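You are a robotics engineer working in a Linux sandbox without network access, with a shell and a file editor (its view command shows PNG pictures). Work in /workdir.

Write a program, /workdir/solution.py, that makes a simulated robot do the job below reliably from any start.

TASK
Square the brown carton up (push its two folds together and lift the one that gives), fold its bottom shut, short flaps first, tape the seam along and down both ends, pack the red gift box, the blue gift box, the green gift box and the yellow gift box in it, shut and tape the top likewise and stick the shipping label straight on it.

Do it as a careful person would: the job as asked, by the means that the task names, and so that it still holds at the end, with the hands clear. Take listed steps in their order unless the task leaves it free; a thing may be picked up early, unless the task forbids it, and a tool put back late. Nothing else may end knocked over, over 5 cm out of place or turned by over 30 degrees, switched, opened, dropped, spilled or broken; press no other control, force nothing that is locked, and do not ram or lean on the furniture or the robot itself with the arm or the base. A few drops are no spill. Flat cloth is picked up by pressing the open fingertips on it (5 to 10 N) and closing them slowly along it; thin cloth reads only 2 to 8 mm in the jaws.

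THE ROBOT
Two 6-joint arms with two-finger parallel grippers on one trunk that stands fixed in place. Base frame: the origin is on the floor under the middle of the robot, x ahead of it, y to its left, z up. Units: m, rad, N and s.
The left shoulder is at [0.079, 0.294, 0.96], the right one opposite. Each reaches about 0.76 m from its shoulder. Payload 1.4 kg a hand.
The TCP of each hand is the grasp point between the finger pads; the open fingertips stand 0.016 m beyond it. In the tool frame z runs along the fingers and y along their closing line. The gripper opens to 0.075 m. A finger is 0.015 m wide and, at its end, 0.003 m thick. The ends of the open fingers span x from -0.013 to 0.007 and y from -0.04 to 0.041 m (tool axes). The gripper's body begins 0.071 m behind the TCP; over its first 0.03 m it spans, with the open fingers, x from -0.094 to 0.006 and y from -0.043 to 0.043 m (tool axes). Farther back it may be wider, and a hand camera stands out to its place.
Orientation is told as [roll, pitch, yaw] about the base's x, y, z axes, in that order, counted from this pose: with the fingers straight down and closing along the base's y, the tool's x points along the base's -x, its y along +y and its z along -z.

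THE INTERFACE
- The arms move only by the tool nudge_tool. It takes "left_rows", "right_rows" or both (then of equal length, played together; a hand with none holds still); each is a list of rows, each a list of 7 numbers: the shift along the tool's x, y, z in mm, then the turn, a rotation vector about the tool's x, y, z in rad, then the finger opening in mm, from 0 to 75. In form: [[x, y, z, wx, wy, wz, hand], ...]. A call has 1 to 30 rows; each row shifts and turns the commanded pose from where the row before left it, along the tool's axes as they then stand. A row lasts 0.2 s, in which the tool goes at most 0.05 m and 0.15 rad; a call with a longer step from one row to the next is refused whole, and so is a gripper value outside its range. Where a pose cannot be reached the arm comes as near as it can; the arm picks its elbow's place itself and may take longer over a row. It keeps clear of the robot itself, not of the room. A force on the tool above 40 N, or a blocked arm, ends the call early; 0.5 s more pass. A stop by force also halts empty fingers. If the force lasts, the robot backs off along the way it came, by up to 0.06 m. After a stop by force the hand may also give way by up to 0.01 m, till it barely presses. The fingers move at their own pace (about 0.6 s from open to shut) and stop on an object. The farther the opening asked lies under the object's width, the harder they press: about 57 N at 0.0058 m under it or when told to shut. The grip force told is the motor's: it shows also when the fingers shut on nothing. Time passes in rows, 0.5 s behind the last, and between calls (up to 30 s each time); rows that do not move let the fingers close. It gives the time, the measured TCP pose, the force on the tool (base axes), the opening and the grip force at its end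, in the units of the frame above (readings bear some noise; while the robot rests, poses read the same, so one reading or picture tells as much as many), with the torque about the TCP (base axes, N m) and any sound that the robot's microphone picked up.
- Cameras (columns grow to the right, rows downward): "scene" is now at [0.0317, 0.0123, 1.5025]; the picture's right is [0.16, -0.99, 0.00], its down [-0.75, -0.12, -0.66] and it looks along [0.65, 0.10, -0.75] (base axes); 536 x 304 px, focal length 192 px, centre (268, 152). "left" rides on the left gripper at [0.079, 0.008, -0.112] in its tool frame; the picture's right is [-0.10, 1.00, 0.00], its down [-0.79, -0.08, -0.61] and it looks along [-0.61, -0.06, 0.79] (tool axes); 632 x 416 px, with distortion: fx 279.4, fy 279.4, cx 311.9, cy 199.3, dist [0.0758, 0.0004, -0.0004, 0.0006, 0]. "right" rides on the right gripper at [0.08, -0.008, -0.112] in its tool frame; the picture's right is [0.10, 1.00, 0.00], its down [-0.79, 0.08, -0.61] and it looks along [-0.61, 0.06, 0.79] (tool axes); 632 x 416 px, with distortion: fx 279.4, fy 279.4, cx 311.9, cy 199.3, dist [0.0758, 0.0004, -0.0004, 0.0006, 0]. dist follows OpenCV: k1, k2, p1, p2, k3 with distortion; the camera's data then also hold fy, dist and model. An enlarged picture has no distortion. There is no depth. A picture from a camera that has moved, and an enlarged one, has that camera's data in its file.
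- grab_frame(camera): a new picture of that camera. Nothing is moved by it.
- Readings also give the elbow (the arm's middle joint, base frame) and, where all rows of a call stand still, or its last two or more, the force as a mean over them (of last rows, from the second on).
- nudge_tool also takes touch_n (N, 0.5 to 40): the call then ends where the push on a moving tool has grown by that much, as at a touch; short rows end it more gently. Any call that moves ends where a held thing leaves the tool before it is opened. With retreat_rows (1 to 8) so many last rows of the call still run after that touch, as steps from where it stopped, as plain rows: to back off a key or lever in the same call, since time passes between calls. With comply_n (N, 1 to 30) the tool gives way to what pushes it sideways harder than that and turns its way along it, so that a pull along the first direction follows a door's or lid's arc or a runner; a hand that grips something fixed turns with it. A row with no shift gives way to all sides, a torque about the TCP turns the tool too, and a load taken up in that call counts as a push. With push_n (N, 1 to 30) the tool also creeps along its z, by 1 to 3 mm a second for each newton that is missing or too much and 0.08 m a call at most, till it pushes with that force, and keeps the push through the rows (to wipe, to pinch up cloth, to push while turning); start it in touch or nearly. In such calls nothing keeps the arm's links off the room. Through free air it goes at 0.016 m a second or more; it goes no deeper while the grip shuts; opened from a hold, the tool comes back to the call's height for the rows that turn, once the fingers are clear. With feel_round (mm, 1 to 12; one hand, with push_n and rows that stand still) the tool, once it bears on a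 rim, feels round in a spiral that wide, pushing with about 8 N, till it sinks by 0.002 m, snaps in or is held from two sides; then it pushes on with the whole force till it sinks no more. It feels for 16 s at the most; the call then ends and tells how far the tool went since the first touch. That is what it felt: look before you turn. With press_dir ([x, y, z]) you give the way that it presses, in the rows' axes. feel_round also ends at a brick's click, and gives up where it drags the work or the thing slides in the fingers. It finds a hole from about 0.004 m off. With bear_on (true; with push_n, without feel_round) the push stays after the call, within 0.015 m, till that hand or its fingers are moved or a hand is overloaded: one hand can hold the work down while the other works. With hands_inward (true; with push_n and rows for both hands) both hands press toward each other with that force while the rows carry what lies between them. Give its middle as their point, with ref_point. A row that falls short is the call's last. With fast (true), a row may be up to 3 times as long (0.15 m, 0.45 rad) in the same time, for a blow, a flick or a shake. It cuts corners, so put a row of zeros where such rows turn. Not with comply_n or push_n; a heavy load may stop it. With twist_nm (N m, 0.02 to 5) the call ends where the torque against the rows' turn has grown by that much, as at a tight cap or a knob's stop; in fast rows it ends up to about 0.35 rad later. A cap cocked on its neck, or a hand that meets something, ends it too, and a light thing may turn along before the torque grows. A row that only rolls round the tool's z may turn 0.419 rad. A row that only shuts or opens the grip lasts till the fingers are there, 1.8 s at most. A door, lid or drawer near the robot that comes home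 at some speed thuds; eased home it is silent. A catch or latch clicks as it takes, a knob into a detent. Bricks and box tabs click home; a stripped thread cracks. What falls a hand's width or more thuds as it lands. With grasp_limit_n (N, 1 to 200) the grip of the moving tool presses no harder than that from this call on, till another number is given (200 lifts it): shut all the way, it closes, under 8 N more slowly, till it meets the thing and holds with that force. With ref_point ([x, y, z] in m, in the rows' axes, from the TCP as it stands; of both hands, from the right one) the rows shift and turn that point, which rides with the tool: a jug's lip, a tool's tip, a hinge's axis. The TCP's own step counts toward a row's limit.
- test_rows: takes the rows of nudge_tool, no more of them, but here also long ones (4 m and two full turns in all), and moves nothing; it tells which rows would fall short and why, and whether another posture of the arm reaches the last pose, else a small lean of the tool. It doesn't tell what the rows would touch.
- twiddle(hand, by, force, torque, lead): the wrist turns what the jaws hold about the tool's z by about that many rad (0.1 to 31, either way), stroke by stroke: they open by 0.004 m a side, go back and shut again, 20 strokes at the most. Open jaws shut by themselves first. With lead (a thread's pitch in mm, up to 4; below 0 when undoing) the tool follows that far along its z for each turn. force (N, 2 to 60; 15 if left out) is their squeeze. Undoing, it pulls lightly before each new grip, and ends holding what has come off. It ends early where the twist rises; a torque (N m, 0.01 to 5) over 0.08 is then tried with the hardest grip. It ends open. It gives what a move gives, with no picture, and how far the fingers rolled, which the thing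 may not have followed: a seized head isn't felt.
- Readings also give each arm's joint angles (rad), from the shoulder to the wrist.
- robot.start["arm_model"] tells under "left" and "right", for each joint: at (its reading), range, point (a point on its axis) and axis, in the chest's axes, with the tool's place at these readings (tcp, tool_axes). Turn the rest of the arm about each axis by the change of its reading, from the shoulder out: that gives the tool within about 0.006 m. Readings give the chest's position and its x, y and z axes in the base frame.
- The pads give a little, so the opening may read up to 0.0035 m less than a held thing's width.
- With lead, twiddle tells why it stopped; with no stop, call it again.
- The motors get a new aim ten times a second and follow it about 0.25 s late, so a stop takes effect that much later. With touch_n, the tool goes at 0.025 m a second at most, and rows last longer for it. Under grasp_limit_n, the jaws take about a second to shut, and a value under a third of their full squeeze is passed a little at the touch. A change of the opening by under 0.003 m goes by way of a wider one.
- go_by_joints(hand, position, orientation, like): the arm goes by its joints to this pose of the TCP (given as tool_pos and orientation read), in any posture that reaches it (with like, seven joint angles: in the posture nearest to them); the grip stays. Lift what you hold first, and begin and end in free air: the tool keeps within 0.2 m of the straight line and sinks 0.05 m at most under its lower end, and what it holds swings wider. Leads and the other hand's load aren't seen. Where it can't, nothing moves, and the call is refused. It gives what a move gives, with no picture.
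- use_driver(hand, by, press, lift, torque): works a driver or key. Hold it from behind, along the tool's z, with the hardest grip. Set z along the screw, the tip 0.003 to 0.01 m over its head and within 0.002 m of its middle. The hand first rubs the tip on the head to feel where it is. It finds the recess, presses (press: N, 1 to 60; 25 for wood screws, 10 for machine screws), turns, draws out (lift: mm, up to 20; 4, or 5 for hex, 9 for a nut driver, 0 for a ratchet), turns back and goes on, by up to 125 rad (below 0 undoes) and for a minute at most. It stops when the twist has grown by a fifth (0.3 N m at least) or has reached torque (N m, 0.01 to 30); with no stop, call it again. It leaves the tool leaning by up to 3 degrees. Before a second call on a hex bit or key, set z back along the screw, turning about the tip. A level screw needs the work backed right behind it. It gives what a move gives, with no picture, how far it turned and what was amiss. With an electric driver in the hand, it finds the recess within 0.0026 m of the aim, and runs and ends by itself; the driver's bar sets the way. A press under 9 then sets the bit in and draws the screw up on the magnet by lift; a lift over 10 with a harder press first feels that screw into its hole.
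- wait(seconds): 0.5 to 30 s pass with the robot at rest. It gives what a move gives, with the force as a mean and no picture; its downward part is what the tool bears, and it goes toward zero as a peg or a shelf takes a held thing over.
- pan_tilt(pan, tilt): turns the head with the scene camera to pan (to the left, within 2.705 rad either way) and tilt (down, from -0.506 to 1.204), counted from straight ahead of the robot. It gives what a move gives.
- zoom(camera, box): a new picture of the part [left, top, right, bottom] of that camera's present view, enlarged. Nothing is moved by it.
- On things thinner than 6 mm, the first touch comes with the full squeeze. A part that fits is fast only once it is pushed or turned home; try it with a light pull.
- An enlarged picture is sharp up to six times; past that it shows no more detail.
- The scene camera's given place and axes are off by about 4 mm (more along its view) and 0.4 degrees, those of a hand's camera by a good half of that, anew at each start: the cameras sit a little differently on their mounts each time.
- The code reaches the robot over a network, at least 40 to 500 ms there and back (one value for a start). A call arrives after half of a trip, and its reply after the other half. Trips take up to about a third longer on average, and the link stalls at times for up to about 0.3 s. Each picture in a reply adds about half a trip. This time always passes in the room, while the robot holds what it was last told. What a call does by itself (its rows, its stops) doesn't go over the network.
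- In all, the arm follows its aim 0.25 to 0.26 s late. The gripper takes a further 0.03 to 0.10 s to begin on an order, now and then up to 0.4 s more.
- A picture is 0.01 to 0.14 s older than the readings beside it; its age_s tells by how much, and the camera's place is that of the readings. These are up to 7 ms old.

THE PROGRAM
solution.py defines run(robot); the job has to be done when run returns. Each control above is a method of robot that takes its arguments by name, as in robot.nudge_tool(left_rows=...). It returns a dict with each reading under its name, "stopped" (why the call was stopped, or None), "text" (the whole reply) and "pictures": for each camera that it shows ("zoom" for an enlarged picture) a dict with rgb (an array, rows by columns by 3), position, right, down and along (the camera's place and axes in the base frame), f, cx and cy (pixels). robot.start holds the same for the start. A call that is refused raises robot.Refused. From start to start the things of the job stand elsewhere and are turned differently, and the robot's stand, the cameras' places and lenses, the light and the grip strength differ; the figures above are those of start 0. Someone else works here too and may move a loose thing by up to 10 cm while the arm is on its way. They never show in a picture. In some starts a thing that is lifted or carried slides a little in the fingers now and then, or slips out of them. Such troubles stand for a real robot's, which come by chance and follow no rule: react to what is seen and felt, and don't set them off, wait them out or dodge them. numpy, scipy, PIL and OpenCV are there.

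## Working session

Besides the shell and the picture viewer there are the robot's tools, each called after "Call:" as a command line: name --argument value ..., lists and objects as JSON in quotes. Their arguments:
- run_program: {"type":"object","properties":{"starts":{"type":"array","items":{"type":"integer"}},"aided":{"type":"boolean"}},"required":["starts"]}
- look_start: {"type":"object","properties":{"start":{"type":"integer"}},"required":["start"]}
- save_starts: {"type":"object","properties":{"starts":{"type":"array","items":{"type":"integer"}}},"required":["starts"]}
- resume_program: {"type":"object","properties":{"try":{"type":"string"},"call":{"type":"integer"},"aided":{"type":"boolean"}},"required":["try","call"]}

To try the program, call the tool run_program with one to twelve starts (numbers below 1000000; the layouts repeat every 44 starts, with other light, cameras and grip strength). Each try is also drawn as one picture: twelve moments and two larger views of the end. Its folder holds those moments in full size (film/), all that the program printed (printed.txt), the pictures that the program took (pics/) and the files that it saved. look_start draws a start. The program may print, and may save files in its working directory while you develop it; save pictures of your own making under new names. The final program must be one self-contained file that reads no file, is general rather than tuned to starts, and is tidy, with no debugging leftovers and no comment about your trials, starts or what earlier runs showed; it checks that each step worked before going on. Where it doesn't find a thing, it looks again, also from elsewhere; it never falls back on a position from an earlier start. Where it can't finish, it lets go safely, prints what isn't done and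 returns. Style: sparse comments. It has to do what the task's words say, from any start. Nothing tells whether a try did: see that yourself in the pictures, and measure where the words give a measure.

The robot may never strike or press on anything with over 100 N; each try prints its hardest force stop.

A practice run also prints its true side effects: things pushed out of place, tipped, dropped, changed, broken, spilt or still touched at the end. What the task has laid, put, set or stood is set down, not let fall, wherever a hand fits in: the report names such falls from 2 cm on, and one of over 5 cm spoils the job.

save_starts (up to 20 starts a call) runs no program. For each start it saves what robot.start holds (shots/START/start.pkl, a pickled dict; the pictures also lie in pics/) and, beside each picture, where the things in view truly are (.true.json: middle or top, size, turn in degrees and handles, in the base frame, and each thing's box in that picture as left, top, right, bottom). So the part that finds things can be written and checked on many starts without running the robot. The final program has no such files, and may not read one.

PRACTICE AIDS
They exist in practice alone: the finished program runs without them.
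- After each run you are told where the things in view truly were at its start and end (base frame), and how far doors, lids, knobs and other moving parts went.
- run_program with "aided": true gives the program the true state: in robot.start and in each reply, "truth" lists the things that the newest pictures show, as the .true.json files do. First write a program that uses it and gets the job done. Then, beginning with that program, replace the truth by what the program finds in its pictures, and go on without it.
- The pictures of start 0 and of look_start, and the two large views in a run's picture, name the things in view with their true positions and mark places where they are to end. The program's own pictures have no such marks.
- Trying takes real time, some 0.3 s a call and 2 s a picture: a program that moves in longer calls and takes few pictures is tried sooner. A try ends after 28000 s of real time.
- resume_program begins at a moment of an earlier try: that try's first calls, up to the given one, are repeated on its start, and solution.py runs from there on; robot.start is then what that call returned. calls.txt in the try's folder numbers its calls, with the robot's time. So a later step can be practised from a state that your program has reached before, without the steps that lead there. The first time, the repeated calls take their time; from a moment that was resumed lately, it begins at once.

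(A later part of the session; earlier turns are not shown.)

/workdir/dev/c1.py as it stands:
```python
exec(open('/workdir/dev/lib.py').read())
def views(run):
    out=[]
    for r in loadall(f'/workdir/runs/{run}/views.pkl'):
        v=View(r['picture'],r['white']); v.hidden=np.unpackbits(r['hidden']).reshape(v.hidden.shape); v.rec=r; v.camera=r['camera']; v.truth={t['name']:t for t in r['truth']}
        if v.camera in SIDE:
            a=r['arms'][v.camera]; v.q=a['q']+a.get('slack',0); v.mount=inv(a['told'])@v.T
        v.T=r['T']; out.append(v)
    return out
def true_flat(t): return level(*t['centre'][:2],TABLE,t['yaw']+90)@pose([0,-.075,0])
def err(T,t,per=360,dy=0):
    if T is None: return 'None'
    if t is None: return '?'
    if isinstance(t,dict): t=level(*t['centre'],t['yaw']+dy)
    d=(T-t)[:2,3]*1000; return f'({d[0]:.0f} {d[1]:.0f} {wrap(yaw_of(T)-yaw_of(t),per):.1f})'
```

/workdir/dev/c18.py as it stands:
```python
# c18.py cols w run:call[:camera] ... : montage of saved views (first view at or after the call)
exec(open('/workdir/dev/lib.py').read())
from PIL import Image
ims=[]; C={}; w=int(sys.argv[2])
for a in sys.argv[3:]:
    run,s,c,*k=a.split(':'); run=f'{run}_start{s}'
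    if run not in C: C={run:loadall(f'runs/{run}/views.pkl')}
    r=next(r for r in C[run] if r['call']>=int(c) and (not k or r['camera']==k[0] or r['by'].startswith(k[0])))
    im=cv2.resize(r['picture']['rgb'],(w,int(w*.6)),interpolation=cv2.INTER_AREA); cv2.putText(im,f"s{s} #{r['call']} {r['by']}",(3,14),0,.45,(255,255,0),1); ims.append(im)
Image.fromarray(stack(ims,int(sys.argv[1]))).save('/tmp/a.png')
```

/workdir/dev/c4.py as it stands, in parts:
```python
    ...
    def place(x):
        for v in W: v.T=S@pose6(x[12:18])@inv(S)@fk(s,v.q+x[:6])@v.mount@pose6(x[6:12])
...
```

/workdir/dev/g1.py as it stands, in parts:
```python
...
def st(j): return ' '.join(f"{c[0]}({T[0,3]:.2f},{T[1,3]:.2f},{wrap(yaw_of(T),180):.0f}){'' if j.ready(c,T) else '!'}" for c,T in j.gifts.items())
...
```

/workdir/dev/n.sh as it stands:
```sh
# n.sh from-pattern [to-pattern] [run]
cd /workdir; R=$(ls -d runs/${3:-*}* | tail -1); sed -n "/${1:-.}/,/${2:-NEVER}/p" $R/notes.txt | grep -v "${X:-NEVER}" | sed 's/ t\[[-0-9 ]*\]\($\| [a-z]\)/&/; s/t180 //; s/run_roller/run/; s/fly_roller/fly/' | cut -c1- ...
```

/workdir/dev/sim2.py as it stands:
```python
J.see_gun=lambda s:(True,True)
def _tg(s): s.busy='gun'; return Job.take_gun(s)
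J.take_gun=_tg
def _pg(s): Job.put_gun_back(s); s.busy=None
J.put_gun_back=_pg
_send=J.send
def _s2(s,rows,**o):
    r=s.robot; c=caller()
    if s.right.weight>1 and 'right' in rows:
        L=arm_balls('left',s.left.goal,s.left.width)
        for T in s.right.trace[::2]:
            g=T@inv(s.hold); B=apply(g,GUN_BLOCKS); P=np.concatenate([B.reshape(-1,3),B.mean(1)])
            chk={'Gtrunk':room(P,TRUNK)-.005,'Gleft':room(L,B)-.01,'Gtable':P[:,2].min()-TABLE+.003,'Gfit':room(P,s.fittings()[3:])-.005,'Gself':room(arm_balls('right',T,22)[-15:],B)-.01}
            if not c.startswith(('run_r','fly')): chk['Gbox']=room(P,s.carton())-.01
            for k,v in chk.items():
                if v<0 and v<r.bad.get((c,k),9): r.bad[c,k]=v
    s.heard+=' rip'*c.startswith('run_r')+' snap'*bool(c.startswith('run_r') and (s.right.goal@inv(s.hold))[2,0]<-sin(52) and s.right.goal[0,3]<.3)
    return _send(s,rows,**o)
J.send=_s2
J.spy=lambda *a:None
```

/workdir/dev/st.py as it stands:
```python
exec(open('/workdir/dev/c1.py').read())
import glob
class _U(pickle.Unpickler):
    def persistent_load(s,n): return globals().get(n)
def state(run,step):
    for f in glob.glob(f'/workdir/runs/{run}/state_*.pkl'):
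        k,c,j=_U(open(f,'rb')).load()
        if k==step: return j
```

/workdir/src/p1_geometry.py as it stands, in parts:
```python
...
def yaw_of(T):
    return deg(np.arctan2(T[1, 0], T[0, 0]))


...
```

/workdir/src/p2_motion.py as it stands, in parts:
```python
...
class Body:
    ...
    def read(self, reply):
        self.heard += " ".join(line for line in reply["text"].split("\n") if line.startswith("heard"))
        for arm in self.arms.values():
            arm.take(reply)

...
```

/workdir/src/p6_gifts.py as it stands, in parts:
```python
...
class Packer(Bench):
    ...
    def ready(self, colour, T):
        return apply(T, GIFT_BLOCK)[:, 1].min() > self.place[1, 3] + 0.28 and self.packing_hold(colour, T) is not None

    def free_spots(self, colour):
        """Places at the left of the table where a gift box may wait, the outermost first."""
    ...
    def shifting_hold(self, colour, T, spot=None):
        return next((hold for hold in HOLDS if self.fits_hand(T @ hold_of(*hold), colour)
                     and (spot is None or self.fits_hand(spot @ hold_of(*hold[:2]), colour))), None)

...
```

View /tmp/a.png

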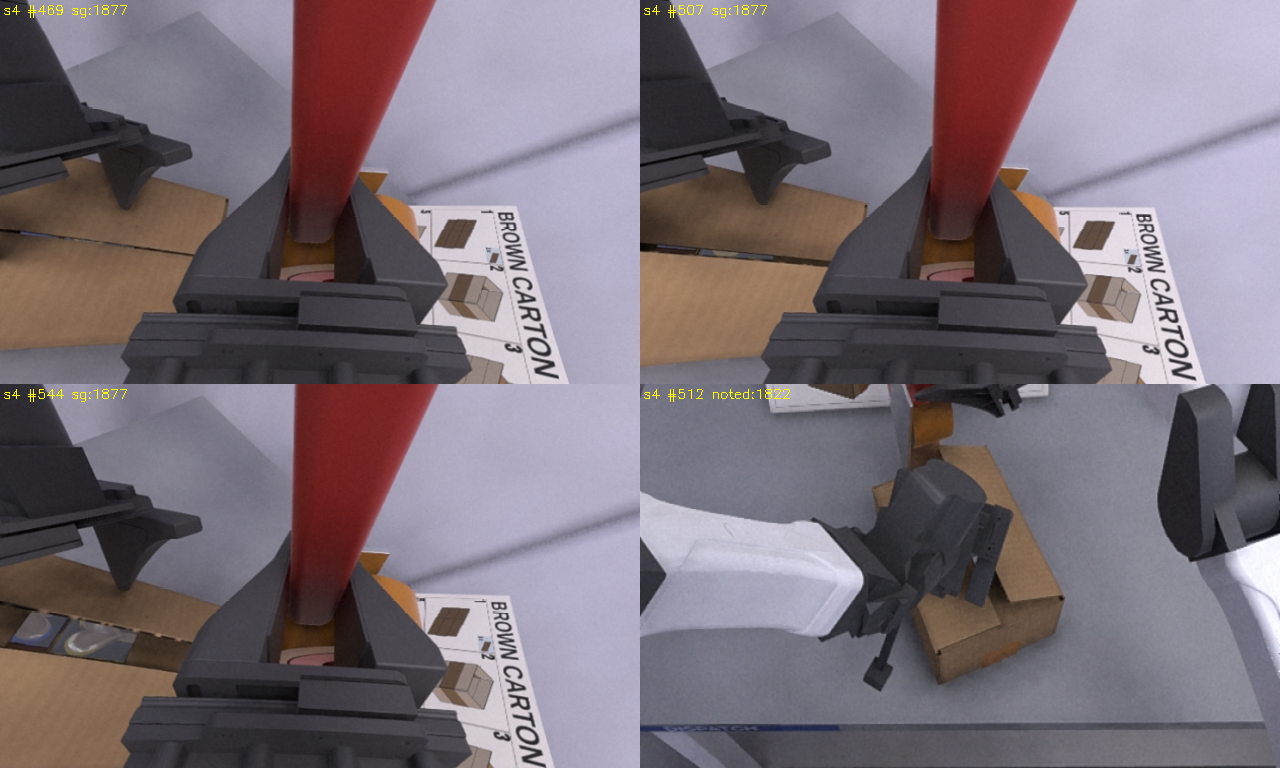

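View /workdir/runs/051_start4/film.png

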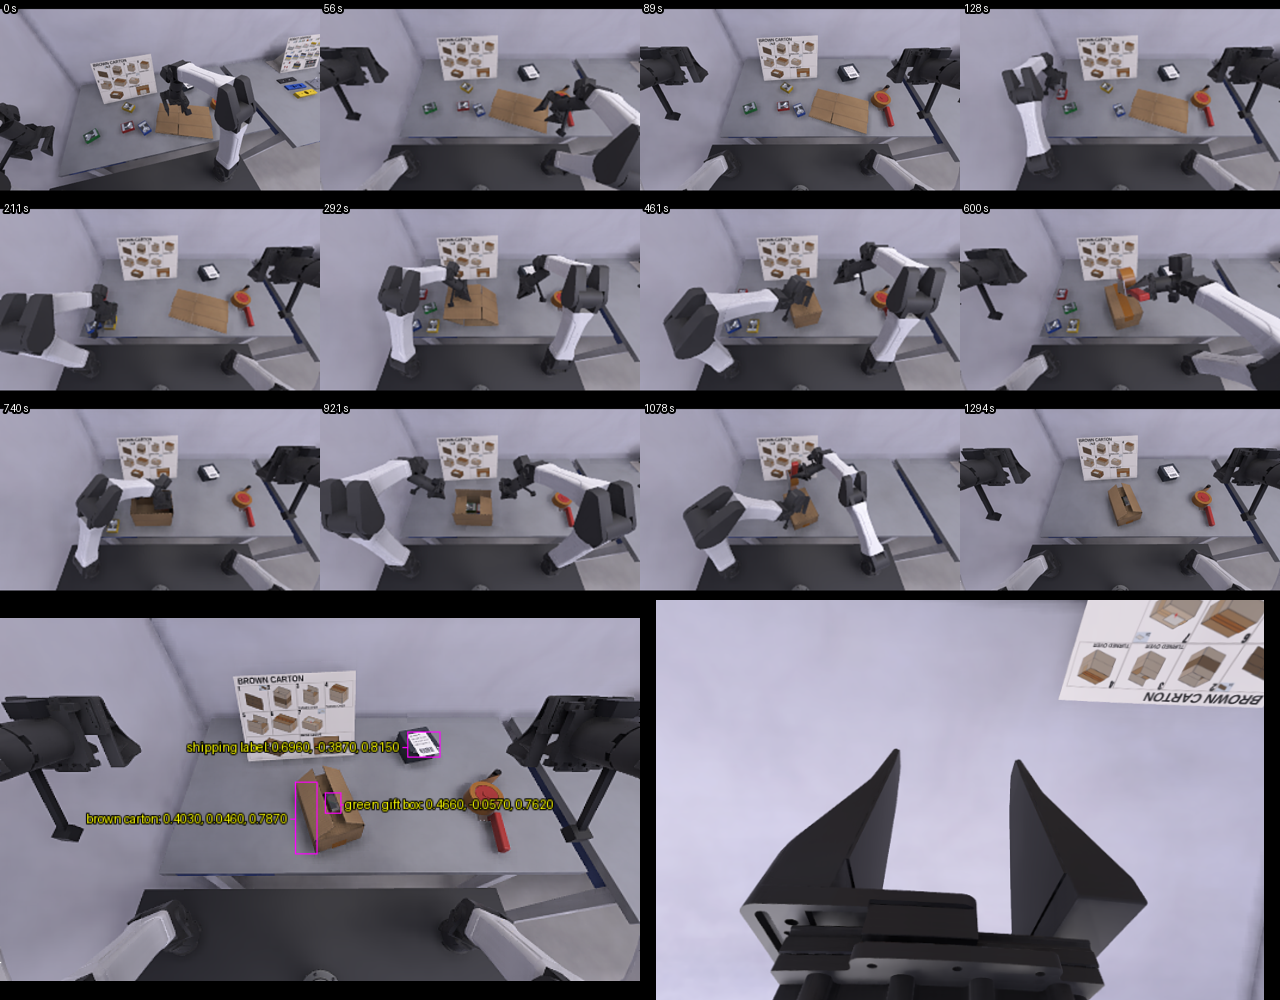

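```bash
cd /workdir; W=160 bash dev/n.sh "== 2" "== 3" 051_start3 | grep -E "found|FAILED|==" | head -50
```

```text
== 2 square the carton @81 144s
   found carton (511 -95 740) -0
   found carton (435 -74 740) 3
   found carton (433 -74 740) 2
   found carton (432 -74 740) 2
   found carton (432 -74 740) 2
   found carton (432 -74 740) 2
   found carton (432 -74 740) 2
   found carton (432 -74 740) 2
   found carton (432 -74 740) 2
FAILED square the carton Trouble('the flat carton does not slide to the work place') square:1206 bring_flat:1162
   found carton (432 -74 740) 2
   found carton (432 -74 740) 2
   found carton (432 -74 740) 2
   found carton (432 -75 740) 2
   found carton (432 -74 740) 2
   found carton (432 -74 740) 1
   found carton (431 -74 740) 1
   found carton (431 -75 740) 1
   found carton (431 -75 740) 1
FAILED square the carton Trouble('the flat carton does not slide to the work place') square:1206 bring_flat:1162
   found carton (431 -75 740) 1
   found carton (431 -75 740) 1
   found green gift box (588 147 756) 45
   found green gift box (514 459 756) -60
== 3 stand it bottom up @285 552s
```

```bash
cd /workdir; W=170 bash dev/n.sh "== 2" "== 3" 051_start3 | sed -n 1,48p; python3 - <<'E'
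exec(open('/workdir/dev/st.py').read())
j=state('051_start3',2); print(j.place[:3,3], j.front, j.wall, j.gun[:3,3], yaw_of(j.gun), j.label[:3,3], {c:T[:3,3] for c,T in j.gifts.items()})
E
```

```text
== 2 square the carton @81 144s
   found carton (511 -95 740) -0
 #83 bring_flat:1157 l(501 7 771) e(-10 7 -11) F(0 0 0) w0 r(500 -191 773) e(-11 -1 -8) F(0 -1 1) w0 B(504 -93 733) y77 t115 w2
 #84 bring_flat:1158 l(503 6 756) e(-8 6 -0) F(-3 2 6) w0 r(502 -191 757) e(-9 -1 0) F(-2 -2 8) w0 B(504 -93 733) y77 t115 w2
 #85 bring_flat:1159 l(497 7 756) e(4 2 -0) F(6 -1 3) w0 r(494 -188 756) e(1 -3 -1) F(3 -1 2) w0 B(507 -84 749) y95 t84 w2
 #86 bring_flat:1159 l(476 12 756) e(5 4 0) F(5 -1 2) w0 r(475 -180 755) e(1 -2 -0) F(4 -1 2) w0 B(489 -77 749) y96 t84 w2
 #87 bring_flat:1159 l(457 16 755) e(6 5 -0) F(5 -0 4) w0 r(456 -176 754) e(1 -4 -1) F(4 -1 2) w0 B(472 -74 749) y97 t84 w2
 #88 bring_flat:1159 l(440 20 755) e(7 5 -0) F(4 -1 4) w0 r(439 -171 754) e(1 -4 -1) F(4 -1 3) w0 B(456 -70 749) y97 t84 w2
 #89 bring_flat:1159 l(419 25 754) e(6 5 -0) F(4 -1 2) w0 r(421 -166 753) e(2 -5 -1) F(5 -2 3) w0 B(438 -65 749) y98 t84 w2
 #90 bring_flat:1160 l(421 23 784) e(1 -2 -1) F(1 -2 -2) w0 r(423 -164 785) e(2 1 1) F(0 1 -1) w0 B(433 -64 749) y98 t84 w2
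 #91 park:875 l(348 361 1162) e(3 1 -2) F(1 -1 -2) w0 r(346 -359 1166) e(1 1 2) F(1 1 -1) w0 
   found carton (435 -74 740) 3
 #93 bring_flat:1157 l(424 27 773) e(-8 6 -6) F(2 0 2) w0 r(427 -170 775) e(-10 -1 -5) F(0 0 1) w0 B(433 -64 749) y98 t84 w2
 #94 bring_flat:1158 l(426 26 754) e(-7 5 -1) F(-1 2 6) w0 r(428 -170 755) e(-9 -1 -0) F(-1 -2 8) w0 B(433 -64 749) y98 t84 w2
 #95 bring_flat:1159 l(425 27 754) e(-2 4 -1) F(3 0 6) w0 r(427 -170 754) e(-1 -3 -1) F(4 -3 5) w0 B(433 -64 749) y98 t84 w2
 #96 bring_flat:1159 l(424 26 754) e(0 4 -1) F(-0 1 7) w0 r(421 -167 754) e(3 -4 -1) F(4 -3 2) w0 B(432 -64 749) y98 t84 w2
 #97 bring_flat:1159 l(424 26 754) e(2 6 -1) F(2 0 4) w0 r(414 -164 754) e(-1 -3 -1) F(4 -1 3) w0 B(431 -64 749) y98 t84 w2
 #98 bring_flat:1160 l(424 26 782) e(2 1 -2) F(-0 -0 -2) w0 r(421 -163 786) e(3 2 2) F(0 1 -1) w0 B(431 -64 749) y97 t84 w2
 #99 park:875 l(348 361 1162) e(3 1 -3) F(0 -2 -2) w0 r(347 -360 1166) e(1 0 1) F(0 1 -1) w0 
   found carton (433 -74 740) 2
 #101 bring_flat:1157 l(422 26 773) e(-9 6 -7) F(1 0 0) w0 r(424 -170 774) e(-10 -1 -5) F(-0 -0 1) w0 B(431 -64 749) y97 t84 w2
 #102 bring_flat:1158 l(423 27 754) e(-8 6 -1) F(-0 1 6) w0 r(426 -170 754) e(-9 -1 -0) F(-1 -2 6) w0 B(431 -64 749) y97 t84 w2
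 #103 bring_flat:1159 l(422 27 754) e(-3 4 -0) F(1 1 8) w0 r(426 -170 754) e(-1 -3 -0) F(1 -3 6) w0 B(431 -64 749) y97 t84 w2
 #104 bring_flat:1159 l(422 26 754) e(-3 5 -1) F(-2 2 7) w0 r(420 -166 754) e(1 -4 -1) F(3 -2 2) w0 B(431 -65 749) y97 t84 w2
 #105 bring_flat:1160 l(423 24 784) e(1 -1 -1) F(-1 -0 -2) w0 r(420 -165 786) e(2 0 1) F(0 0 -1) w0 B(430 -65 749) y97 t84 w2
 #106 park:875 l(349 360 1162) e(4 -0 -3) F(1 -1 -2) w0 r(346 -359 1166) e(1 1 1) F(0 -0 -2) w0 
   found carton (432 -74 740) 2
 #108 bring_flat:1157 l(424 27 774) e(-6 7 -5) F(1 -0 2) w0 r(424 -171 774) e(-10 -2 -6) F(1 -0 1) w0 B(430 -65 749) y97 t84 w2
 #109 bring_flat:1158 l(423 28 754) e(-7 8 -1) F(-1 2 7) w0 r(425 -170 754) e(-9 -1 -0) F(-1 -1 7) w0 B(430 -65 749) y97 t84 w2
 #110 bring_flat:1159 l(423 28 754) e(-2 5 -0) F(0 2 8) w0 r(424 -170 754) e(-2 -3 -1) F(1 -4 7) w0 B(430 -65 749) y97 t84 w2
 #111 bring_flat:1159 l(423 28 754) e(-1 7 -1) F(-1 4 10) w0 r(424 -169 754) e(3 -7 -0) F(3 -4 6) w0 B(430 -65 749) y97 t84 w2
 #112 bring_flat:1159 l(423 28 754) e(-0 9 -1) F(-2 6 9) w0 r(419 -164 753) e(3 -5 -1) F(4 -3 5) w0 B(430 -65 749) y97 t84 w2
 #113 bring_flat:1160 l(424 26 783) e(2 1 -1) F(0 0 -1) w0 r(421 -164 785) e(2 1 1) F(-0 -0 -1) w0 B(430 -65 749) y97 t84 w2
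 #114 park:875 l(347 361 1165) e(2 1 -0) F(0 -1 -2) w0 r(346 -358 1165) e(0 2 1) F(1 1 -2) w0 
   found carton (432 -74 740) 2
 #116 bring_flat:1157 l(422 27 773) e(-8 6 -7) F(-0 0 1) w0 r(422 -169 775) e(-11 0 -5) F(1 -0 1) w0 B(430 -65 749) y97 t84 w2
 #117 bring_flat:1158 l(423 26 754) e(-7 6 -1) F(-2 2 7) w0 r(423 -169 754) e(-10 0 -0) F(-2 -2 6) w0 B(430 -65 749) y97 t84 w2
 #118 bring_flat:1159 l(423 26 754) e(-2 4 -1) F(1 1 9) w0 r(423 -169 754) e(-3 -2 -1) F(1 -3 8) w0 B(430 -65 749) y97 t84 w2
 #119 bring_flat:1159 l(423 26 753) e(-0 4 -1) F(0 3 10) w0 r(423 -168 754) e(2 -5 -1) F(0 -4 6) w0 B(430 -65 749) y97 t84 w2
 #120 bring_flat:1159 l(423 26 753) e(1 5 -1) F(2 2 9) w0 r(422 -168 754) e(5 -7 -1) F(3 -5 8) w0 B(430 -65 749) y97 t84 w2
 #121 bring_flat:1159 l(422 26 753) e(1 6 -1) F(2 2 6) w0 r(419 -164 754) e(4 -6 -0) F(4 -4 4) w0 B(430 -65 749) y97 t84 w2
 #122 bring_flat:1160 l(424 25 782) e(2 -0 -3) F(-0 -2 -2) w0 r(421 -163 786) e(2 2 2) F(-0 0 -1) w0 B(430 -65 749) y97 t84 w2
 #123 park:875 l(347 361 1163) e(2 1 -1) F(2 -2 -2) w0 r(345 -359 1166) e(0 1 1) F(0 1 -2) w0 
   found carton (432 -74 740) 2
 #125 bring_flat:1157 l(424 25 774) e(-6 5 -5) F(0 0 1) w0 r(425 -169 775) e(-9 0 -4) F(-1 -0 2) w0 B(430 -65 749) y97 t84 w2
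 #126 bring_flat:1158 l(423 27 754) e(-7 6 -1) F(-0 2 8) w0 r(423 -169 755) e(-10 0 -0) F(-1 -2 6) w0 B(430 -65 749) y97 t84 w2
 #127 bring_flat:1159 l(423 27 754) e(-3 4 -0) F(0 1 7) w0 r(423 -169 754) e(-3 -2 -1) F(2 -2 6) w0 B(430 -65 749) y97 t84 w2
 #128 bring_flat:1159 l(423 26 754) e(-1 4 -1) F(-0 4 9) w0 r(423 -169 754) e(2 -5 -0) F(1 -4 7) w0 B(430 -65 749) y97 t84 w2
[ 0.42 -0.07  0.74] 0.34340046301471655 0.534 [ 0.5312 -0.4846  0.769 ] 9.654037707774757 [ 0.7278 -0.3761  0.815 ] {'red': array([0.3954, 0.3421, 0.756 ]), 'blue': array([0.4952, 0.34  , 0.756 ]), 'green': array([0.7038, 0.0758, 0.756 ]), 'yellow': array([0.3973, 0.4548, 0.756 ])}
```

```bash
cd /workdir; W=170 bash dev/n.sh "== 1 " "== 3" 051_start13 | grep -E "found|FAILED|==" | head -40;  W=170 bash dev/n.sh "== 10" "GAVE" 051_start13 | head -60; python3 - <<'E'
exec(open('/workdir/dev/st.py').read())
for k in (1,2,3,11):
    j=state('051_start13',k); print(j.place[:3,3], j.front, j.wall, j.gun[:3,3], yaw_of(j.gun), j.label[:3,3], {c:(T[:2,3],round(yaw_of(T))) for c,T in j.gifts.items()}, j.flat[:2,3],yaw_of(j.flat))
print(j.leaflet)
E
```

```text
== 1 make room @66 107s
   found yellow gift box (549 390 756) 89
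   found green gift box (281 269 756) -0
== 2 square the carton @96 175s
   found carton (327 -122 740) 6
   found carton (377 -67 740) -4
   found carton (395 -57 740) -4
== 3 stand it bottom up @133 266s
== 10 turn it across @287 641s
 #288 turn_box:1286 r(373 102 934) e(-1 -2 -4) F(-1 -1 -1) w45 B(401 8 802) y15 t12 w91 b[90 - 90 -]
FAILED turn it across Trouble('the carton is no longer where it was') turn_across:1298 turn_box:1287 confirm_box:921
 #291 withdraw:1706 l(347 363 1161) e(-0 1 0) F(1 -0 2) w69 B(401 8 802) y15 t12 w91 b[90 - 90 -]
 #292 withdraw:1706 r(373 103 935) e(0 0 0) F(1 2 1) w60 B(401 8 802) y15 t12 w91 b[90 - 90 -]
 #293 withdraw:1709 r(355 98 986) e(-0 1 -3) F(0 -1 -2) w60 B(401 8 802) y15 t12 w91 b[90 - 90 -]
 #294 park:875 r(343 -363 1164) e(-2 -3 -0) F(-1 0 -2) w60 B(400 8 802) y14 t12
   box True (394 31 787) 16 c90 (0 1 0 0) | B(400 8 802) y14 t12
 #296 turn_box:1286 r(373 102 935) e(-1 -2 -4) F(0 -0 -2) w45 B(401 8 802) y15 t12 w91 b[90 - 90 -]
FAILED turn it across Trouble('the carton is no longer where it was') turn_across:1298 turn_box:1287 confirm_box:921
 #299 withdraw:1706 l(347 365 1160) e(-0 1 -0) F(0 -1 1) w74 B(401 8 802) y15 t12 w91 b[90 - 90 -]
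 #300 withdraw:1706 r(373 102 935) e(0 0 0) F(1 1 0) w60 B(401 8 802) y15 t12 w91 b[90 - 90 -]
 #301 withdraw:1709 r(356 97 986) e(1 1 -3) F(1 -1 -2) w60 B(401 8 802) y15 t12 w91 b[90 - 90 -]
 #302 park:875 r(345 -360 1160) e(-0 0 -5) F(0 1 -2) w60 B(400 8 802) y14 t12
   box True (394 31 787) 16 c90 (0 1 0 0) | B(400 8 802) y14 t12
 #304 turn_box:1286 r(372 101 934) e(-2 -2 -4) F(-2 -2 -1) w45 B(401 8 802) y15 t12 w91 b[90 - 90 -]
 #306 turn_box:1288 r(372 104 883) e(-2 -0 -1) F(0 -1 -0) w45 B(401 8 802) y15 t12 w91 b[90 - 90 -]
 #307 turn_box:1289 r(374 100 883) e(0 -4 -1) F(-1 -2 4) w2 B(400 17 801) y15 t11 w91 b[90 - 90 -] t[0 0 10 1]
 #309 turn_box:1290 r(305 56 886) e(1 1 2) F(-0 0 0) w2 B(379 58 788) y89 t0 w91 b[90 - 90 -]
 #310 turn_box:1292 r(305 56 886) e(1 1 2) F(-0 0 0) w45 B(379 58 788) y89 t1 w91 b[90 - 90 -]
 #311 turn_box:1293 r(308 57 939) e(3 2 1) F(0 -0 -1) w45 B(379 58 788) y89 t1 w91 b[90 - 90 -]
 #312 park:875 r(345 -359 1163) e(-1 1 -2) F(-1 2 -2) w45 B(379 58 788) y89 t0 w91
   box True (377 61 787) 90 c89 (1 1 0 2) | B(379 58 788) y89 t0 w91
== 11 pack the red gift box @314 705s
   box True (377 60 787) 90 c89 (1 1 0 2) | B(379 58 788) y89 t0 w91
   found red gift box (565 -35 756) 48
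   box True (377 60 787) 90 c89 (1 1 0 2) | B(379 58 788) y89 t0 w91
   found red gift box (565 -35 756) 48
   box True (377 61 787) 90 c89 (1 1 0 2) | B(379 58 788) y89 t0 w91
   found red gift box (565 -35 756) 47
   box True (377 60 787) 90 c89 (1 1 0 2) | B(379 58 788) y89 t0 w91
   found red gift box (565 -35 756) 47
   box True (377 60 787) 90 c89 (1 1 0 2) | B(379 58 788) y89 t0 w91
   found red gift box (565 -35 756) 47
   box True (377 60 787) 90 c89 (1 1 0 2) | B(379 58 788) y89 t0 w91
   found red gift box (565 -35 756) 47
FAILED pack the red gift box Trouble('the red gift box does not go into the carton') <lambda>:1694 pack:1132
 #328 withdraw:1706 l(347 367 1157) e(0 1 -1) F(0 0 2) w74 B(379 58 788) y89 t0 w91
 #329 withdraw:1706 r(344 -359 1164) e(-0 0 0) F(1 -0 -1) w60 B(379 58 788) y89 t0 w91
   box True (377 60 787) 90 c89 (1 1 0 2) | B(379 58 788) y89 t0 w91
   box True (377 60 787) 90 c89 (1 1 0 2) | B(379 58 788) y89 t0 w91
   found red gift box (565 -35 756) 47
   box True (377 60 787) 90 c89 (1 1 0 2) | B(379 58 788) y89 t0 w91
   found red gift box (565 -35 756) 47
   box True (377 60 787) 90 c89 (1 1 0 2) | B(379 58 788) y89 t0 w91
   found red gift box (565 -35 756) 47
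   box True (377 60 787) 90 c89 (1 1 0 2) | B(379 58 788) y89 t0 w91
   found red gift box (565 -35 756) 47
   box True (377 60 787) 90 c89 (1 1 0 2) | B(379 58 788) y89 t0 w91
   found red gift box (565 -35 756) 47
   box True (377 61 787) 90 c89 (1 1 0 2) | B(379 58 788) y89 t0 w91
   found red gift box (565 -35 756) 47
FAILED pack the red gift box Trouble('the red gift box does not go into the carton') <lambda>:1694 pack:1132
 #344 withdraw:1706 l(347 369 1155) e(-0 1 -1) F(1 0 1) w74 B(379 58 788) y89 t0 w91
 #345 withdraw:1706 r(345 -360 1166) e(-0 -1 1) F(-0 1 -0) w75 B(379 58 788) y89 t0 w91
   box True (377 60 787) 90 c89 (1 1 0 2) | B(379 58 788) y89 t0 w91
   box True (377 60 787) 90 c89 (1 1 0 2) | B(379 58 788) y89 t0 w91
   found red gift box (565 -35 756) 47
   box True (377 60 787) 90 c89 (1 1 0 2) | B(379 58 788) y89 t0 w91
   found red gift box (565 -35 756) 47
[ 0.4  -0.05  0.74] 0.1926101521566247 0.49500000000000005 [ 0.3539 -0.451   0.769 ] 27.81527963329295 [ 0.6299 -0.3414  0.815 ] {'red': (array([ 0.4935, -0.0432]), 45), 'blue': (array([0.3611, 0.3582]), -87), 'green': (array([0.2506, 0.1481]), -88), 'yellow': (array([0.3966, 0.2241]), 16)} [ 0.3274 -0.1216] 5.550525209658484
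[ 0.4  -0.05  0.74] 0.1926101521566247 0.49500000000000005 [ 0.3539 -0.451   0.769 ] 27.81527963329295 [ 0.6299 -0.3414  0.815 ] {'red': (array([ 0.4935, -0.0432]), 45), 'blue': (array([0.3611, 0.3582]), -87), 'green': (array([0.2806, 0.2688]), 0), 'yellow': (array([0.5488, 0.3895]), 89)} [ 0.3274 -0.1216] 5.550525209658484
[ 0.4  -0.05  0.74] 0.1926101521566247 0.49500000000000005 [ 0.3539 -0.451   0.769 ] 27.81527963329295 [ 0.6299 -0.3414  0.815 ] {'red': (array([ 0.4935, -0.0432]), 45), 'blue': (array([0.3611, 0.3582]), -87), 'green': (array([0.2806, 0.2688]), 0), 'yellow': (array([0.5488, 0.3895]), 89)} [ 0.3947 -0.0575] -3.770382180252915
[ 0.4  -0.05  0.74] 0.1926101521566247 0.49500000000000005 [ 0.3588 -0.4396  0.769 ] 27.416730041541946 [ 0.6299 -0.3414  0.815 ] {'red': (array([ 0.4935, -0.0432]), 45), 'blue': (array([0.3611, 0.3582]), -87), 'green': (array([0.2806, 0.2688]), 0), 'yellow': (array([0.5488, 0.3895]), 89)} [ 0.3947 -0.0575] -3.770382180252915
[array([[ 0.5637, -0.2709,  0.74  ],
       [ 0.6905, -0.2709,  1.0119],
       [ 0.5637,  0.2491,  0.74  ],
       [ 0.6905,  0.2491,  1.0119],
       [ 0.609 , -0.2709,  0.7189],
       [ 0.7358, -0.2709,  0.9908],
       [ 0.609 ,  0.2491,  0.7189],
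       [ 0.7358,  0.2491,  0.9908]])]
```

```bash
cd /workdir; rm -f /tmp/a.png; python3 dev/c18.py 3 480 051:13:2:scene 051:13:96:scene 051:13:104:scene 051:13:131:scene 051:13:275:find_box 051:13:289:scene;  W=150 bash dev/n.sh "== 9" "== 10" 051_start13; cat dev/g1.py
```

```text
== 9 turn the carton over @266 584s
 #267 roll:1250 l(327 103 855) e(-2 8 -6) F(2 0 3) w55 r(397 -129 857) e(-4 2 -4) F(1 -1 1) w55 B(365 -18 861) y19 w91 b[90 90 90 90]
 #268 roll:1251 l(339 65 857) e(-1 5 -4) F(-1 4 2) w55 r(393 -102 858) e(3 -6 -3) F(3 -3 1) w55 B(369 -24 861) y25 w91 b[90 90 90 90]
 #269 roll:1252 l(337 59 857) e(-3 -1 -4) F(-8 22 4) w54 r(391 -100 858) e(1 -5 -3) F(9 -19 0) w55 B(367 -22 862) y27 w91 b[90 90 90 90]
 #270 roll:1253 l(397 78 870) e(4 -3 -1) F(-6 11 -1) w54 r(404 -80 868) e(-3 1 -3) F(-6 -11 -0) w55 B(409 -1 871) y-0 t90 w91 b[90 90 90 90]
 #271 roll:1254 l(395 81 862) e(2 -0 9) F(-0 10 5) w54 r(402 -79 861) e(-5 2 7) F(-0 -9 5) w55 B(406 0 864) y-0 t89 w91 b[90 90 90 90]
 #272 roll:1255 l(394 82 858) e(1 0 9) F(1 7 6) w55 r(404 -79 856) e(-4 2 7) F(0 -4 3) w55 B(406 0 863) y0 t89 w91 b[90 90 90 90]
 #273 roll:1256 l(393 83 859) e(-0 2 5) F(-1 3 -0) w55 r(404 -80 855) e(-3 1 2) F(1 -1 -1) w55 B(406 0 863) y0 t89 w91 b[90 90 90 90]
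 #274 roll:1257 l(388 121 851) e(-1 3 -2) F(4 1 -0) w55 r(409 -117 851) e(-2 1 -2) F(-5 1 -1) w55 B(407 15 854) y-1 t90 w91 b[90 90 90 90]
   box True (405 19 854) 0 c90 (90 90 90 90) | B(407 15 854) y-1 t90 w91 b[90 90 90 90]
 #276 roll:1250 l(402 140 847) e(-4 3 -7) F(1 0 2) w55 r(398 -100 844) e(-6 -1 -9) F(-0 -0 3) w55 B(406 16 854) y-0 t90 w91 b[90 90 90 90]
 #277 roll:1251 l(406 104 855) e(0 3 1) F(-2 1 2) w55 r(404 -61 854) e(-0 1 1) F(-1 -2 1) w55 B(408 20 854) y-2 t90 w91 b[90 90 90 90]
 #278 roll:1252 l(408 100 856) e(2 -0 3) F(-1 12 1) w55 r(402 -57 854) e(-3 5 1) F(-2 -14 3) w55 B(408 20 854) y-2 t90 w91 b[90 90 90 90]
 #279 roll:1253 l(380 83 810) e(-1 2 -6) F(-7 10 0) w55 r(418 -69 815) e(-2 8 -1) F(-2 -11 1) w55 B(401 4 813) y14 t7 w91 b[90 90 90 90]
 #280 roll:1254 l(377 82 798) e(-4 1 0) F(-4 8 4) w55 r(416 -72 806) e(-4 6 7) F(2 -6 4) w55 B(398 3 803) y15 t7 w91 b[90 90 90 90]
 #281 roll:1255 l(377 79 790) e(-2 1 7) F(-1 6 6) w55 r(419 -75 792) e(-2 4 8) F(-4 -5 3) w55 B(398 0 802) y15 t7 w91 b[90 90 90 90]
 #282 roll:1256 l(378 81 787) e(-1 3 -0) F(1 -0 -0) w55 r(420 -79 789) e(-1 -0 2) F(0 0 -0) w55 B(398 0 802) y16 t7 w91 b[90 90 90 90]
 #283 roll:1257 l(368 116 784) e(-1 2 -3) F(2 -0 -2) w55 r(431 -113 788) e(0 2 1) F(2 0 -1) w55 B(401 8 802) y15 t12 w91 b[90 90 90 90]
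   box True (394 31 787) -164 c90 (90 90 90 90) | B(401 8 802) y15 t12 w91 b[90 90 90 90]
 #285 park:875 l(348 361 1161) e(2 1 -3) F(0 1 2) w55 r(346 -360 1162) e(1 0 -3) F(2 0 2) w55 B(400 8 802) y14 t12
   box True (394 31 787) 16 c90 (0 1 0 0) | B(400 8 802) y14 t12
== 10 turn it across @287 641s
import sys; A=sys.argv[1:]; sys.argv=sys.argv[:1]
exec(open('/workdir/dev/sim.py').read())
def st(j): return ' '.join(f"{c[0]}({T[0,3]:.2f},{T[1,3]:.2f},{wrap(yaw_of(T),180):.0f}){'' if j.ready(c,T) else '!'}" for c,T in j.gifts.items())
for n in map(int,A):
    r=R(n); r.log=''; j=J(r); j.t=truth0(n); j.survey(); print(n,'front',round(j.front,2),'wall',round(j.wall,2),st(j)); k=[0]
    for nm in ('shift','pull'):
        def w(c,f=getattr(j,nm),nm=nm):
            ok=f(c)
            if ok and k[0]<7: k[0]+=1; print('  ',nm,c,st(j))
            return ok
        setattr(j,nm,w)
    j.clear_gifts()
```

View /tmp/a.png

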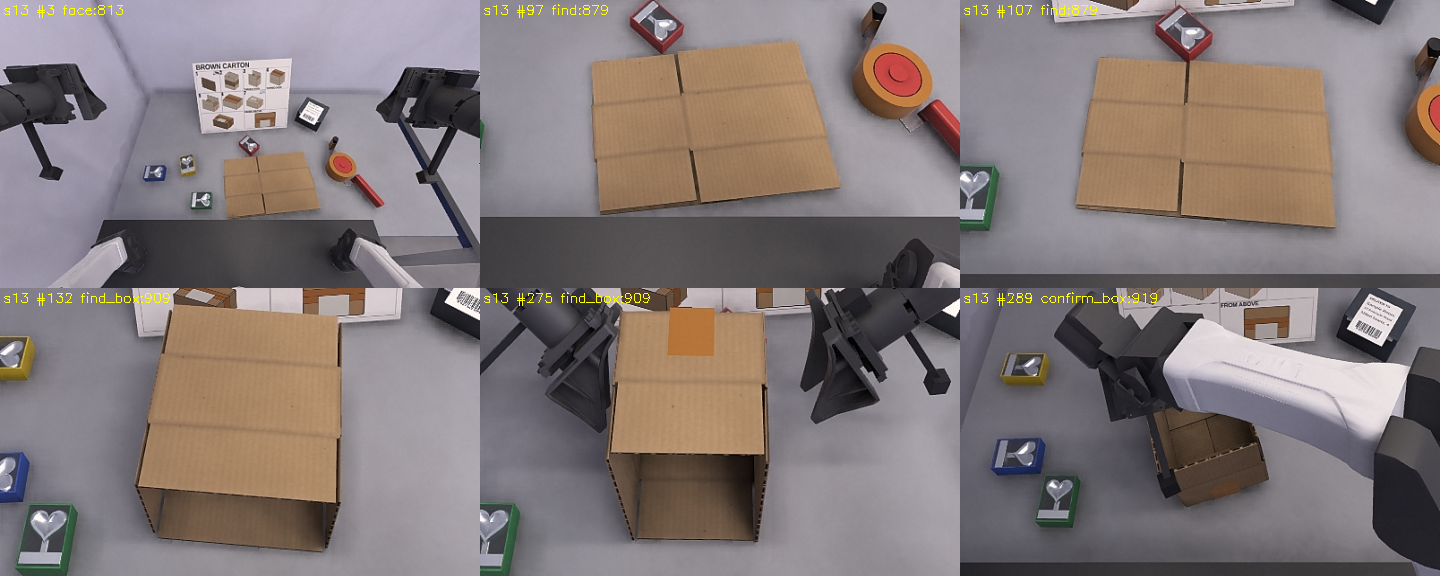

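```bash
cd /workdir; python3 dev/g1.py 13; python3 - <<'E'
exec(open('/workdir/dev/st.py').read())
for k in (1,2):
    j=state('051_start13',k)
    for c,T in j.gifts.items():
        sp=list(itertools.islice(j.free_spots(c),0,24,4))
        print(k,c,'ready',j.ready(c,T),'hold',j.shifting_hold(c,T),[(round(s[0,3],2),round(s[1,3],2),round(yaw_of(s)),j.shifting_hold(c,T,s)) for s in sp])
E
```

```text
13 front 0.19 wall 0.49 r(0.50,-0.05,45)! b(0.36,0.35,-88) g(0.25,0.15,-88)! y(0.40,0.22,16)!
   shift yellow r(0.50,-0.05,45)! b(0.36,0.35,-88) g(0.25,0.15,-88)! y(0.54,0.40,-90)
   shift green r(0.50,-0.05,45)! b(0.36,0.35,-88) g(0.28,0.26,0) y(0.54,0.40,-90)
1 red ready False hold None [(np.float64(0.55), np.float64(0.42), 0, None), (np.float64(0.54), np.float64(0.4), 0, None), (np.float64(0.54), np.float64(0.39), 0, None), (np.float64(0.55), np.float64(0.42), -90, None), (np.float64(0.55), np.float64(0.38), -30, None), (np.float64(0.54), np.float64(0.4), -60, None)]
1 blue ready True hold (-10, 0, 0, 0) [(np.float64(0.55), np.float64(0.42), 0, (-10, 0, 0, 0)), (np.float64(0.54), np.float64(0.4), 0, (-10, 0, 0, 0)), (np.float64(0.55), np.float64(0.38), 0, (-10, 0, 0, 0)), (np.float64(0.28), np.float64(0.4), -60, (10, 0, 0, 0)), (np.float64(0.3), np.float64(0.42), -60, (20, 0, 0, 0)), (np.float64(0.54), np.float64(0.38), 0, (-10, 0, 0, 0))]
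1 green ready False hold (-10, 0, 0, 0) [(np.float64(0.54), np.float64(0.42), -60, None), (np.float64(0.55), np.float64(0.39), -90, (10, 0, 0, 0)), (np.float64(0.55), np.float64(0.36), -60, (-10, 0, 0, 0)), (np.float64(0.55), np.float64(0.38), -90, (0, 0, 0, 0)), (np.float64(0.55), np.float64(0.34), -60, (-10, 0, 0, 0)), (np.float64(0.49), np.float64(0.4), -30, (-10, 0, 0, 0))]
1 yellow ready False hold (-10, 0, 0, 0) [(np.float64(0.54), np.float64(0.42), -60, None), (np.float64(0.55), np.float64(0.39), -90, (10, 0, 0, 0)), (np.float64(0.55), np.float64(0.36), -60, (-10, 0, 0, 0)), (np.float64(0.55), np.float64(0.38), -90, (0, 0, 0, 0)), (np.float64(0.55), np.float64(0.34), -60, (-10, 0, 0, 0)), (np.float64(0.49), np.float64(0.4), -30, (-10, 0, 0, 0))]
2 red ready False hold None [(np.float64(0.51), np.float64(0.27), 0, None), (np.float64(0.48), np.float64(0.27), 0, None), (np.float64(0.46), np.float64(0.28), -30, None)]
2 blue ready True hold (-10, 0, 0, 0) [(np.float64(0.28), np.float64(0.42), -60, (20, 0, 0, 0)), (np.float64(0.3), np.float64(0.42), -60, (20, 0, 0, 0)), (np.float64(0.3), np.float64(0.4), -60, (10, 0, 0, 0)), (np.float64(0.28), np.float64(0.39), -90, (10, 0, 0, 0)), (np.float64(0.31), np.float64(0.4), -60, (10, 0, 0, 0)), (np.float64(0.36), np.float64(0.42), 0, (-10, 0, 0, 0))]
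2 green ready True hold (10, 0, 0, 0) [(np.float64(0.28), np.float64(0.27), 0, (10, 0, 0, 0)), (np.float64(0.46), np.float64(0.27), 0, (10, 0, 0, 0)), (np.float64(0.48), np.float64(0.28), -90, (10, 0, 0, 0))]
2 yellow ready True hold (-10, 0, 0, 0) [(np.float64(0.54), np.float64(0.42), -60, None), (np.float64(0.55), np.float64(0.39), -90, (10, 0, 0, 180)), (np.float64(0.55), np.float64(0.36), -60, (-10, 0, 0, 0)), (np.float64(0.55), np.float64(0.38), -90, (0, 0, 0, 0)), (np.float64(0.55), np.float64(0.34), -60, (-10, 0, 0, 0)), (np.float64(0.49), np.float64(0.4), -30, (-10, 0, 0, 0))]
```

```bash
cd /workdir; cat dev/sim.py; cat dev/sim.sh; ls shots
```

```text
# kinematic dry run with belief = truth: reach, clearances
exec(open('/workdir/dev/c1.py').read())
import inspect,time,traceback
def caller():
    f=inspect.currentframe().f_back
    while f.f_code.co_name in ('send','move','swing','settle','grip','nudge_tool','hop','rub','carry','<lambda>','_s2'): f=f.f_back
    return f'{f.f_code.co_name}:{f.f_lineno}'
note=lambda *a:None
class R:
    def __init__(s,n):
        s.start=pickle.load(open(f'/workdir/shots/{n}/start.pkl','rb')); s.s=dict(s.start,stopped=None,text=''); s.t=0; s.bad={}; s.n=0
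class J(Job):
    def send(s,rows,**o):
        r=s.robot; r.t+=.2*len(next(iter(rows.values())))+.8; r.n+=1; c=caller()
        def bad(k,v):
            if v<r.bad.get((c,k),9): r.bad[c,k]=v
        for i in range(0,max(len(a.trace) for a in s.arms.values()),2):
            T={h:(a.trace[min(i,len(a.trace)-1)] if a.trace else a.goal) for h,a in s.arms.items()}
            S={h:arm_balls(h,T[h],s.arms[h].width) for h in SIDE}
            if (g:=gap(S['left'],S['right']))<.012: bad('arms',g)
            for h in rows:
                if (m:=s.arms[h].margin(T[h]))<.02: bad(h[0]+'margin',m)
                if (m:=getattr(s,'wall',.5)-max(S[h][:,1]+S[h][:,3]))<0: bad('wall',m)
                if (m:=min(S[h][:,2]-S[h][:,3])-TABLE)<-.004 and not c.startswith(("raise","lift","overb")): bad("table",m)
                if s.label is not None:
                    for nm,b in list(zip(('gun','gun','gun','feeder','leaflet'),s.fittings()))+[(k,apply(G,GIFT_BLOCK)) for k,G in s.gifts.items() if k!=s.busy]:
                        if (m:=room(S[h],[b]))<.003 and nm!=s.busy: bad(h[0]+nm,m)
                    if s.box is not None and c.split(':')[0] in ('park','pick','pack_one','take_gun','put_gun_back','take_label') and (m:=room(S[h],s.carton()))<.004: bad(h[0]+'box',m)
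        for a in s.arms.values():
            a.trace=[]; a.told=a.command=a.goal; a.q=a.joints(a.goal); a.width=max(a.jaw,(55 if a.side=='left' and s.busy in COLOURS else 22 if s.busy=='gun' and a.side=='right' else 0))
        return True
    busy=None
    def holds_gift(s): return s.left.jaw==0
    def pick(s,c,f): s.busy=c; s.robot.log+=c[0]; return Job.pick(s,c,f)
    def pull(s,c):
        s.busy=c; ok=Job.pull(s,c); s.robot.log+=c[0].upper()*ok; return ok
    def bring_flat(s): s.busy=None; Job.bring_flat(s)
    def find(s,name,finder,colour,z,size,last=None): return last
    def find_box(s,hands_free=True): s.seen_flaps=s.upper; return True
    def survey(s):
        t=s.t; s.park(); s.flat=true_flat(t['brown carton']) if 'brown carton' in t else level(.51,-.09,TABLE,0)
        l=t.get('shipping label',dict(centre=[.696,-.305,.815],yaw=-81)); s.label=level(*l['centre'],l['yaw']+90)
        g=t.get('red tape gun',dict(centre=[.48,-.48,.769],yaw=10)); s.gun=s.home=level(*g['centre'],g['yaw'])
        s.gifts={c:level(*t[c+' gift box']['centre'],t[c+' gift box']['yaw']+90) for c in COLOURS}
        d=max(max(T[0,3] for T in s.gifts.values())+.05,s.flat[0,3]+.14,s.label[0,3]-.03)
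        s.leaflet=[apply(pose([d,.1,TABLE],rot(Y,25)),block((0,-.26,0),(.05,.26,.3)))]
        s.front=d-.44; s.wall=float(np.clip(max(max(T[1,3] for T in s.gifts.values())+.12,s.gun[1,3]+.95),.49,.64)); s.front,s.wall={11:(.14,.69),3:(.347,.528),16:(.251,.63),13:(.193,.486),1:(.292,.534)}.get(n,(s.front,s.wall)); s.eyes.look=lambda *a:None; s.choose_place()
J.confirm_box=lambda s:None
gift_in=lambda *a,**k:None
fit_on_table=lambda v,m,T,r:(T,1)
held_label_in=lambda v,T:T
label_in=lambda v,z=0:j.label_place()
Eyes.zoom=lambda *a:None
_row=Arm.row
def row(s,T,p,relax=False): s.trace=s.trace+[T]; return _row(s,T,p,relax)
Arm.row=row; Arm.trace=[]
if os.path.exists('/workdir/dev/sim2.py'): exec(open('/workdir/dev/sim2.py').read())
skip=os.environ.get('SKIP','').split()
for n in map(int,sys.argv[1:]):
    r=R(n); r.log=''; j=J(r); j.t=truth0(n); t0=time.time(); e=''
    for name,(_,step) in zip('survey clear square roll short turn long tape back over across r b g y short2 turn2 long2 tape2 back2 label press'.split(),j.steps()):
        if name=='clear' and name in skip: j.gifts={c:level(x,y,.756,a) for c,(x,y,a) in zip(COLOURS,((.5,.43,0),(.5,.31,0),(.385,.43,0),(.385,.31,0)))}; continue
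        try: step()
        except Trouble as x: e=f'{name}: {x} {[f"{f.name}:{f.lineno}" for f in traceback.extract_tb(x.__traceback__)[1:-1]]}'; break
        if name==os.environ.get("STOP"): r.log+=" "+str([c for c in j.gifts if not j.ready(c,j.gifts[c])]); break
        if name=='clear': r.log+=' '+str([c for c in j.gifts if not j.ready(c,j.gifts[c])])
    print(n,j.place[:2,3],r.log,f'{r.t:.0f}s {r.n}c cpu{time.time()-t0:.0f}',e,' '.join(f'{c}/{k}{v*1000:.0f}' for (c,k),v in r.bad.items()),flush=True)
cd /workdir; export OMP_NUM_THREADS=1; echo "$@" | xargs -n $(( ($#+1)/2 )) -P2 python3 dev/sim.py 2>&1 | sort -n -s | cut -c1-${W:-330}
0
1
10
11
12
13
14
15
16
17
18
19
2
3
4
5
6
7
8
9
```

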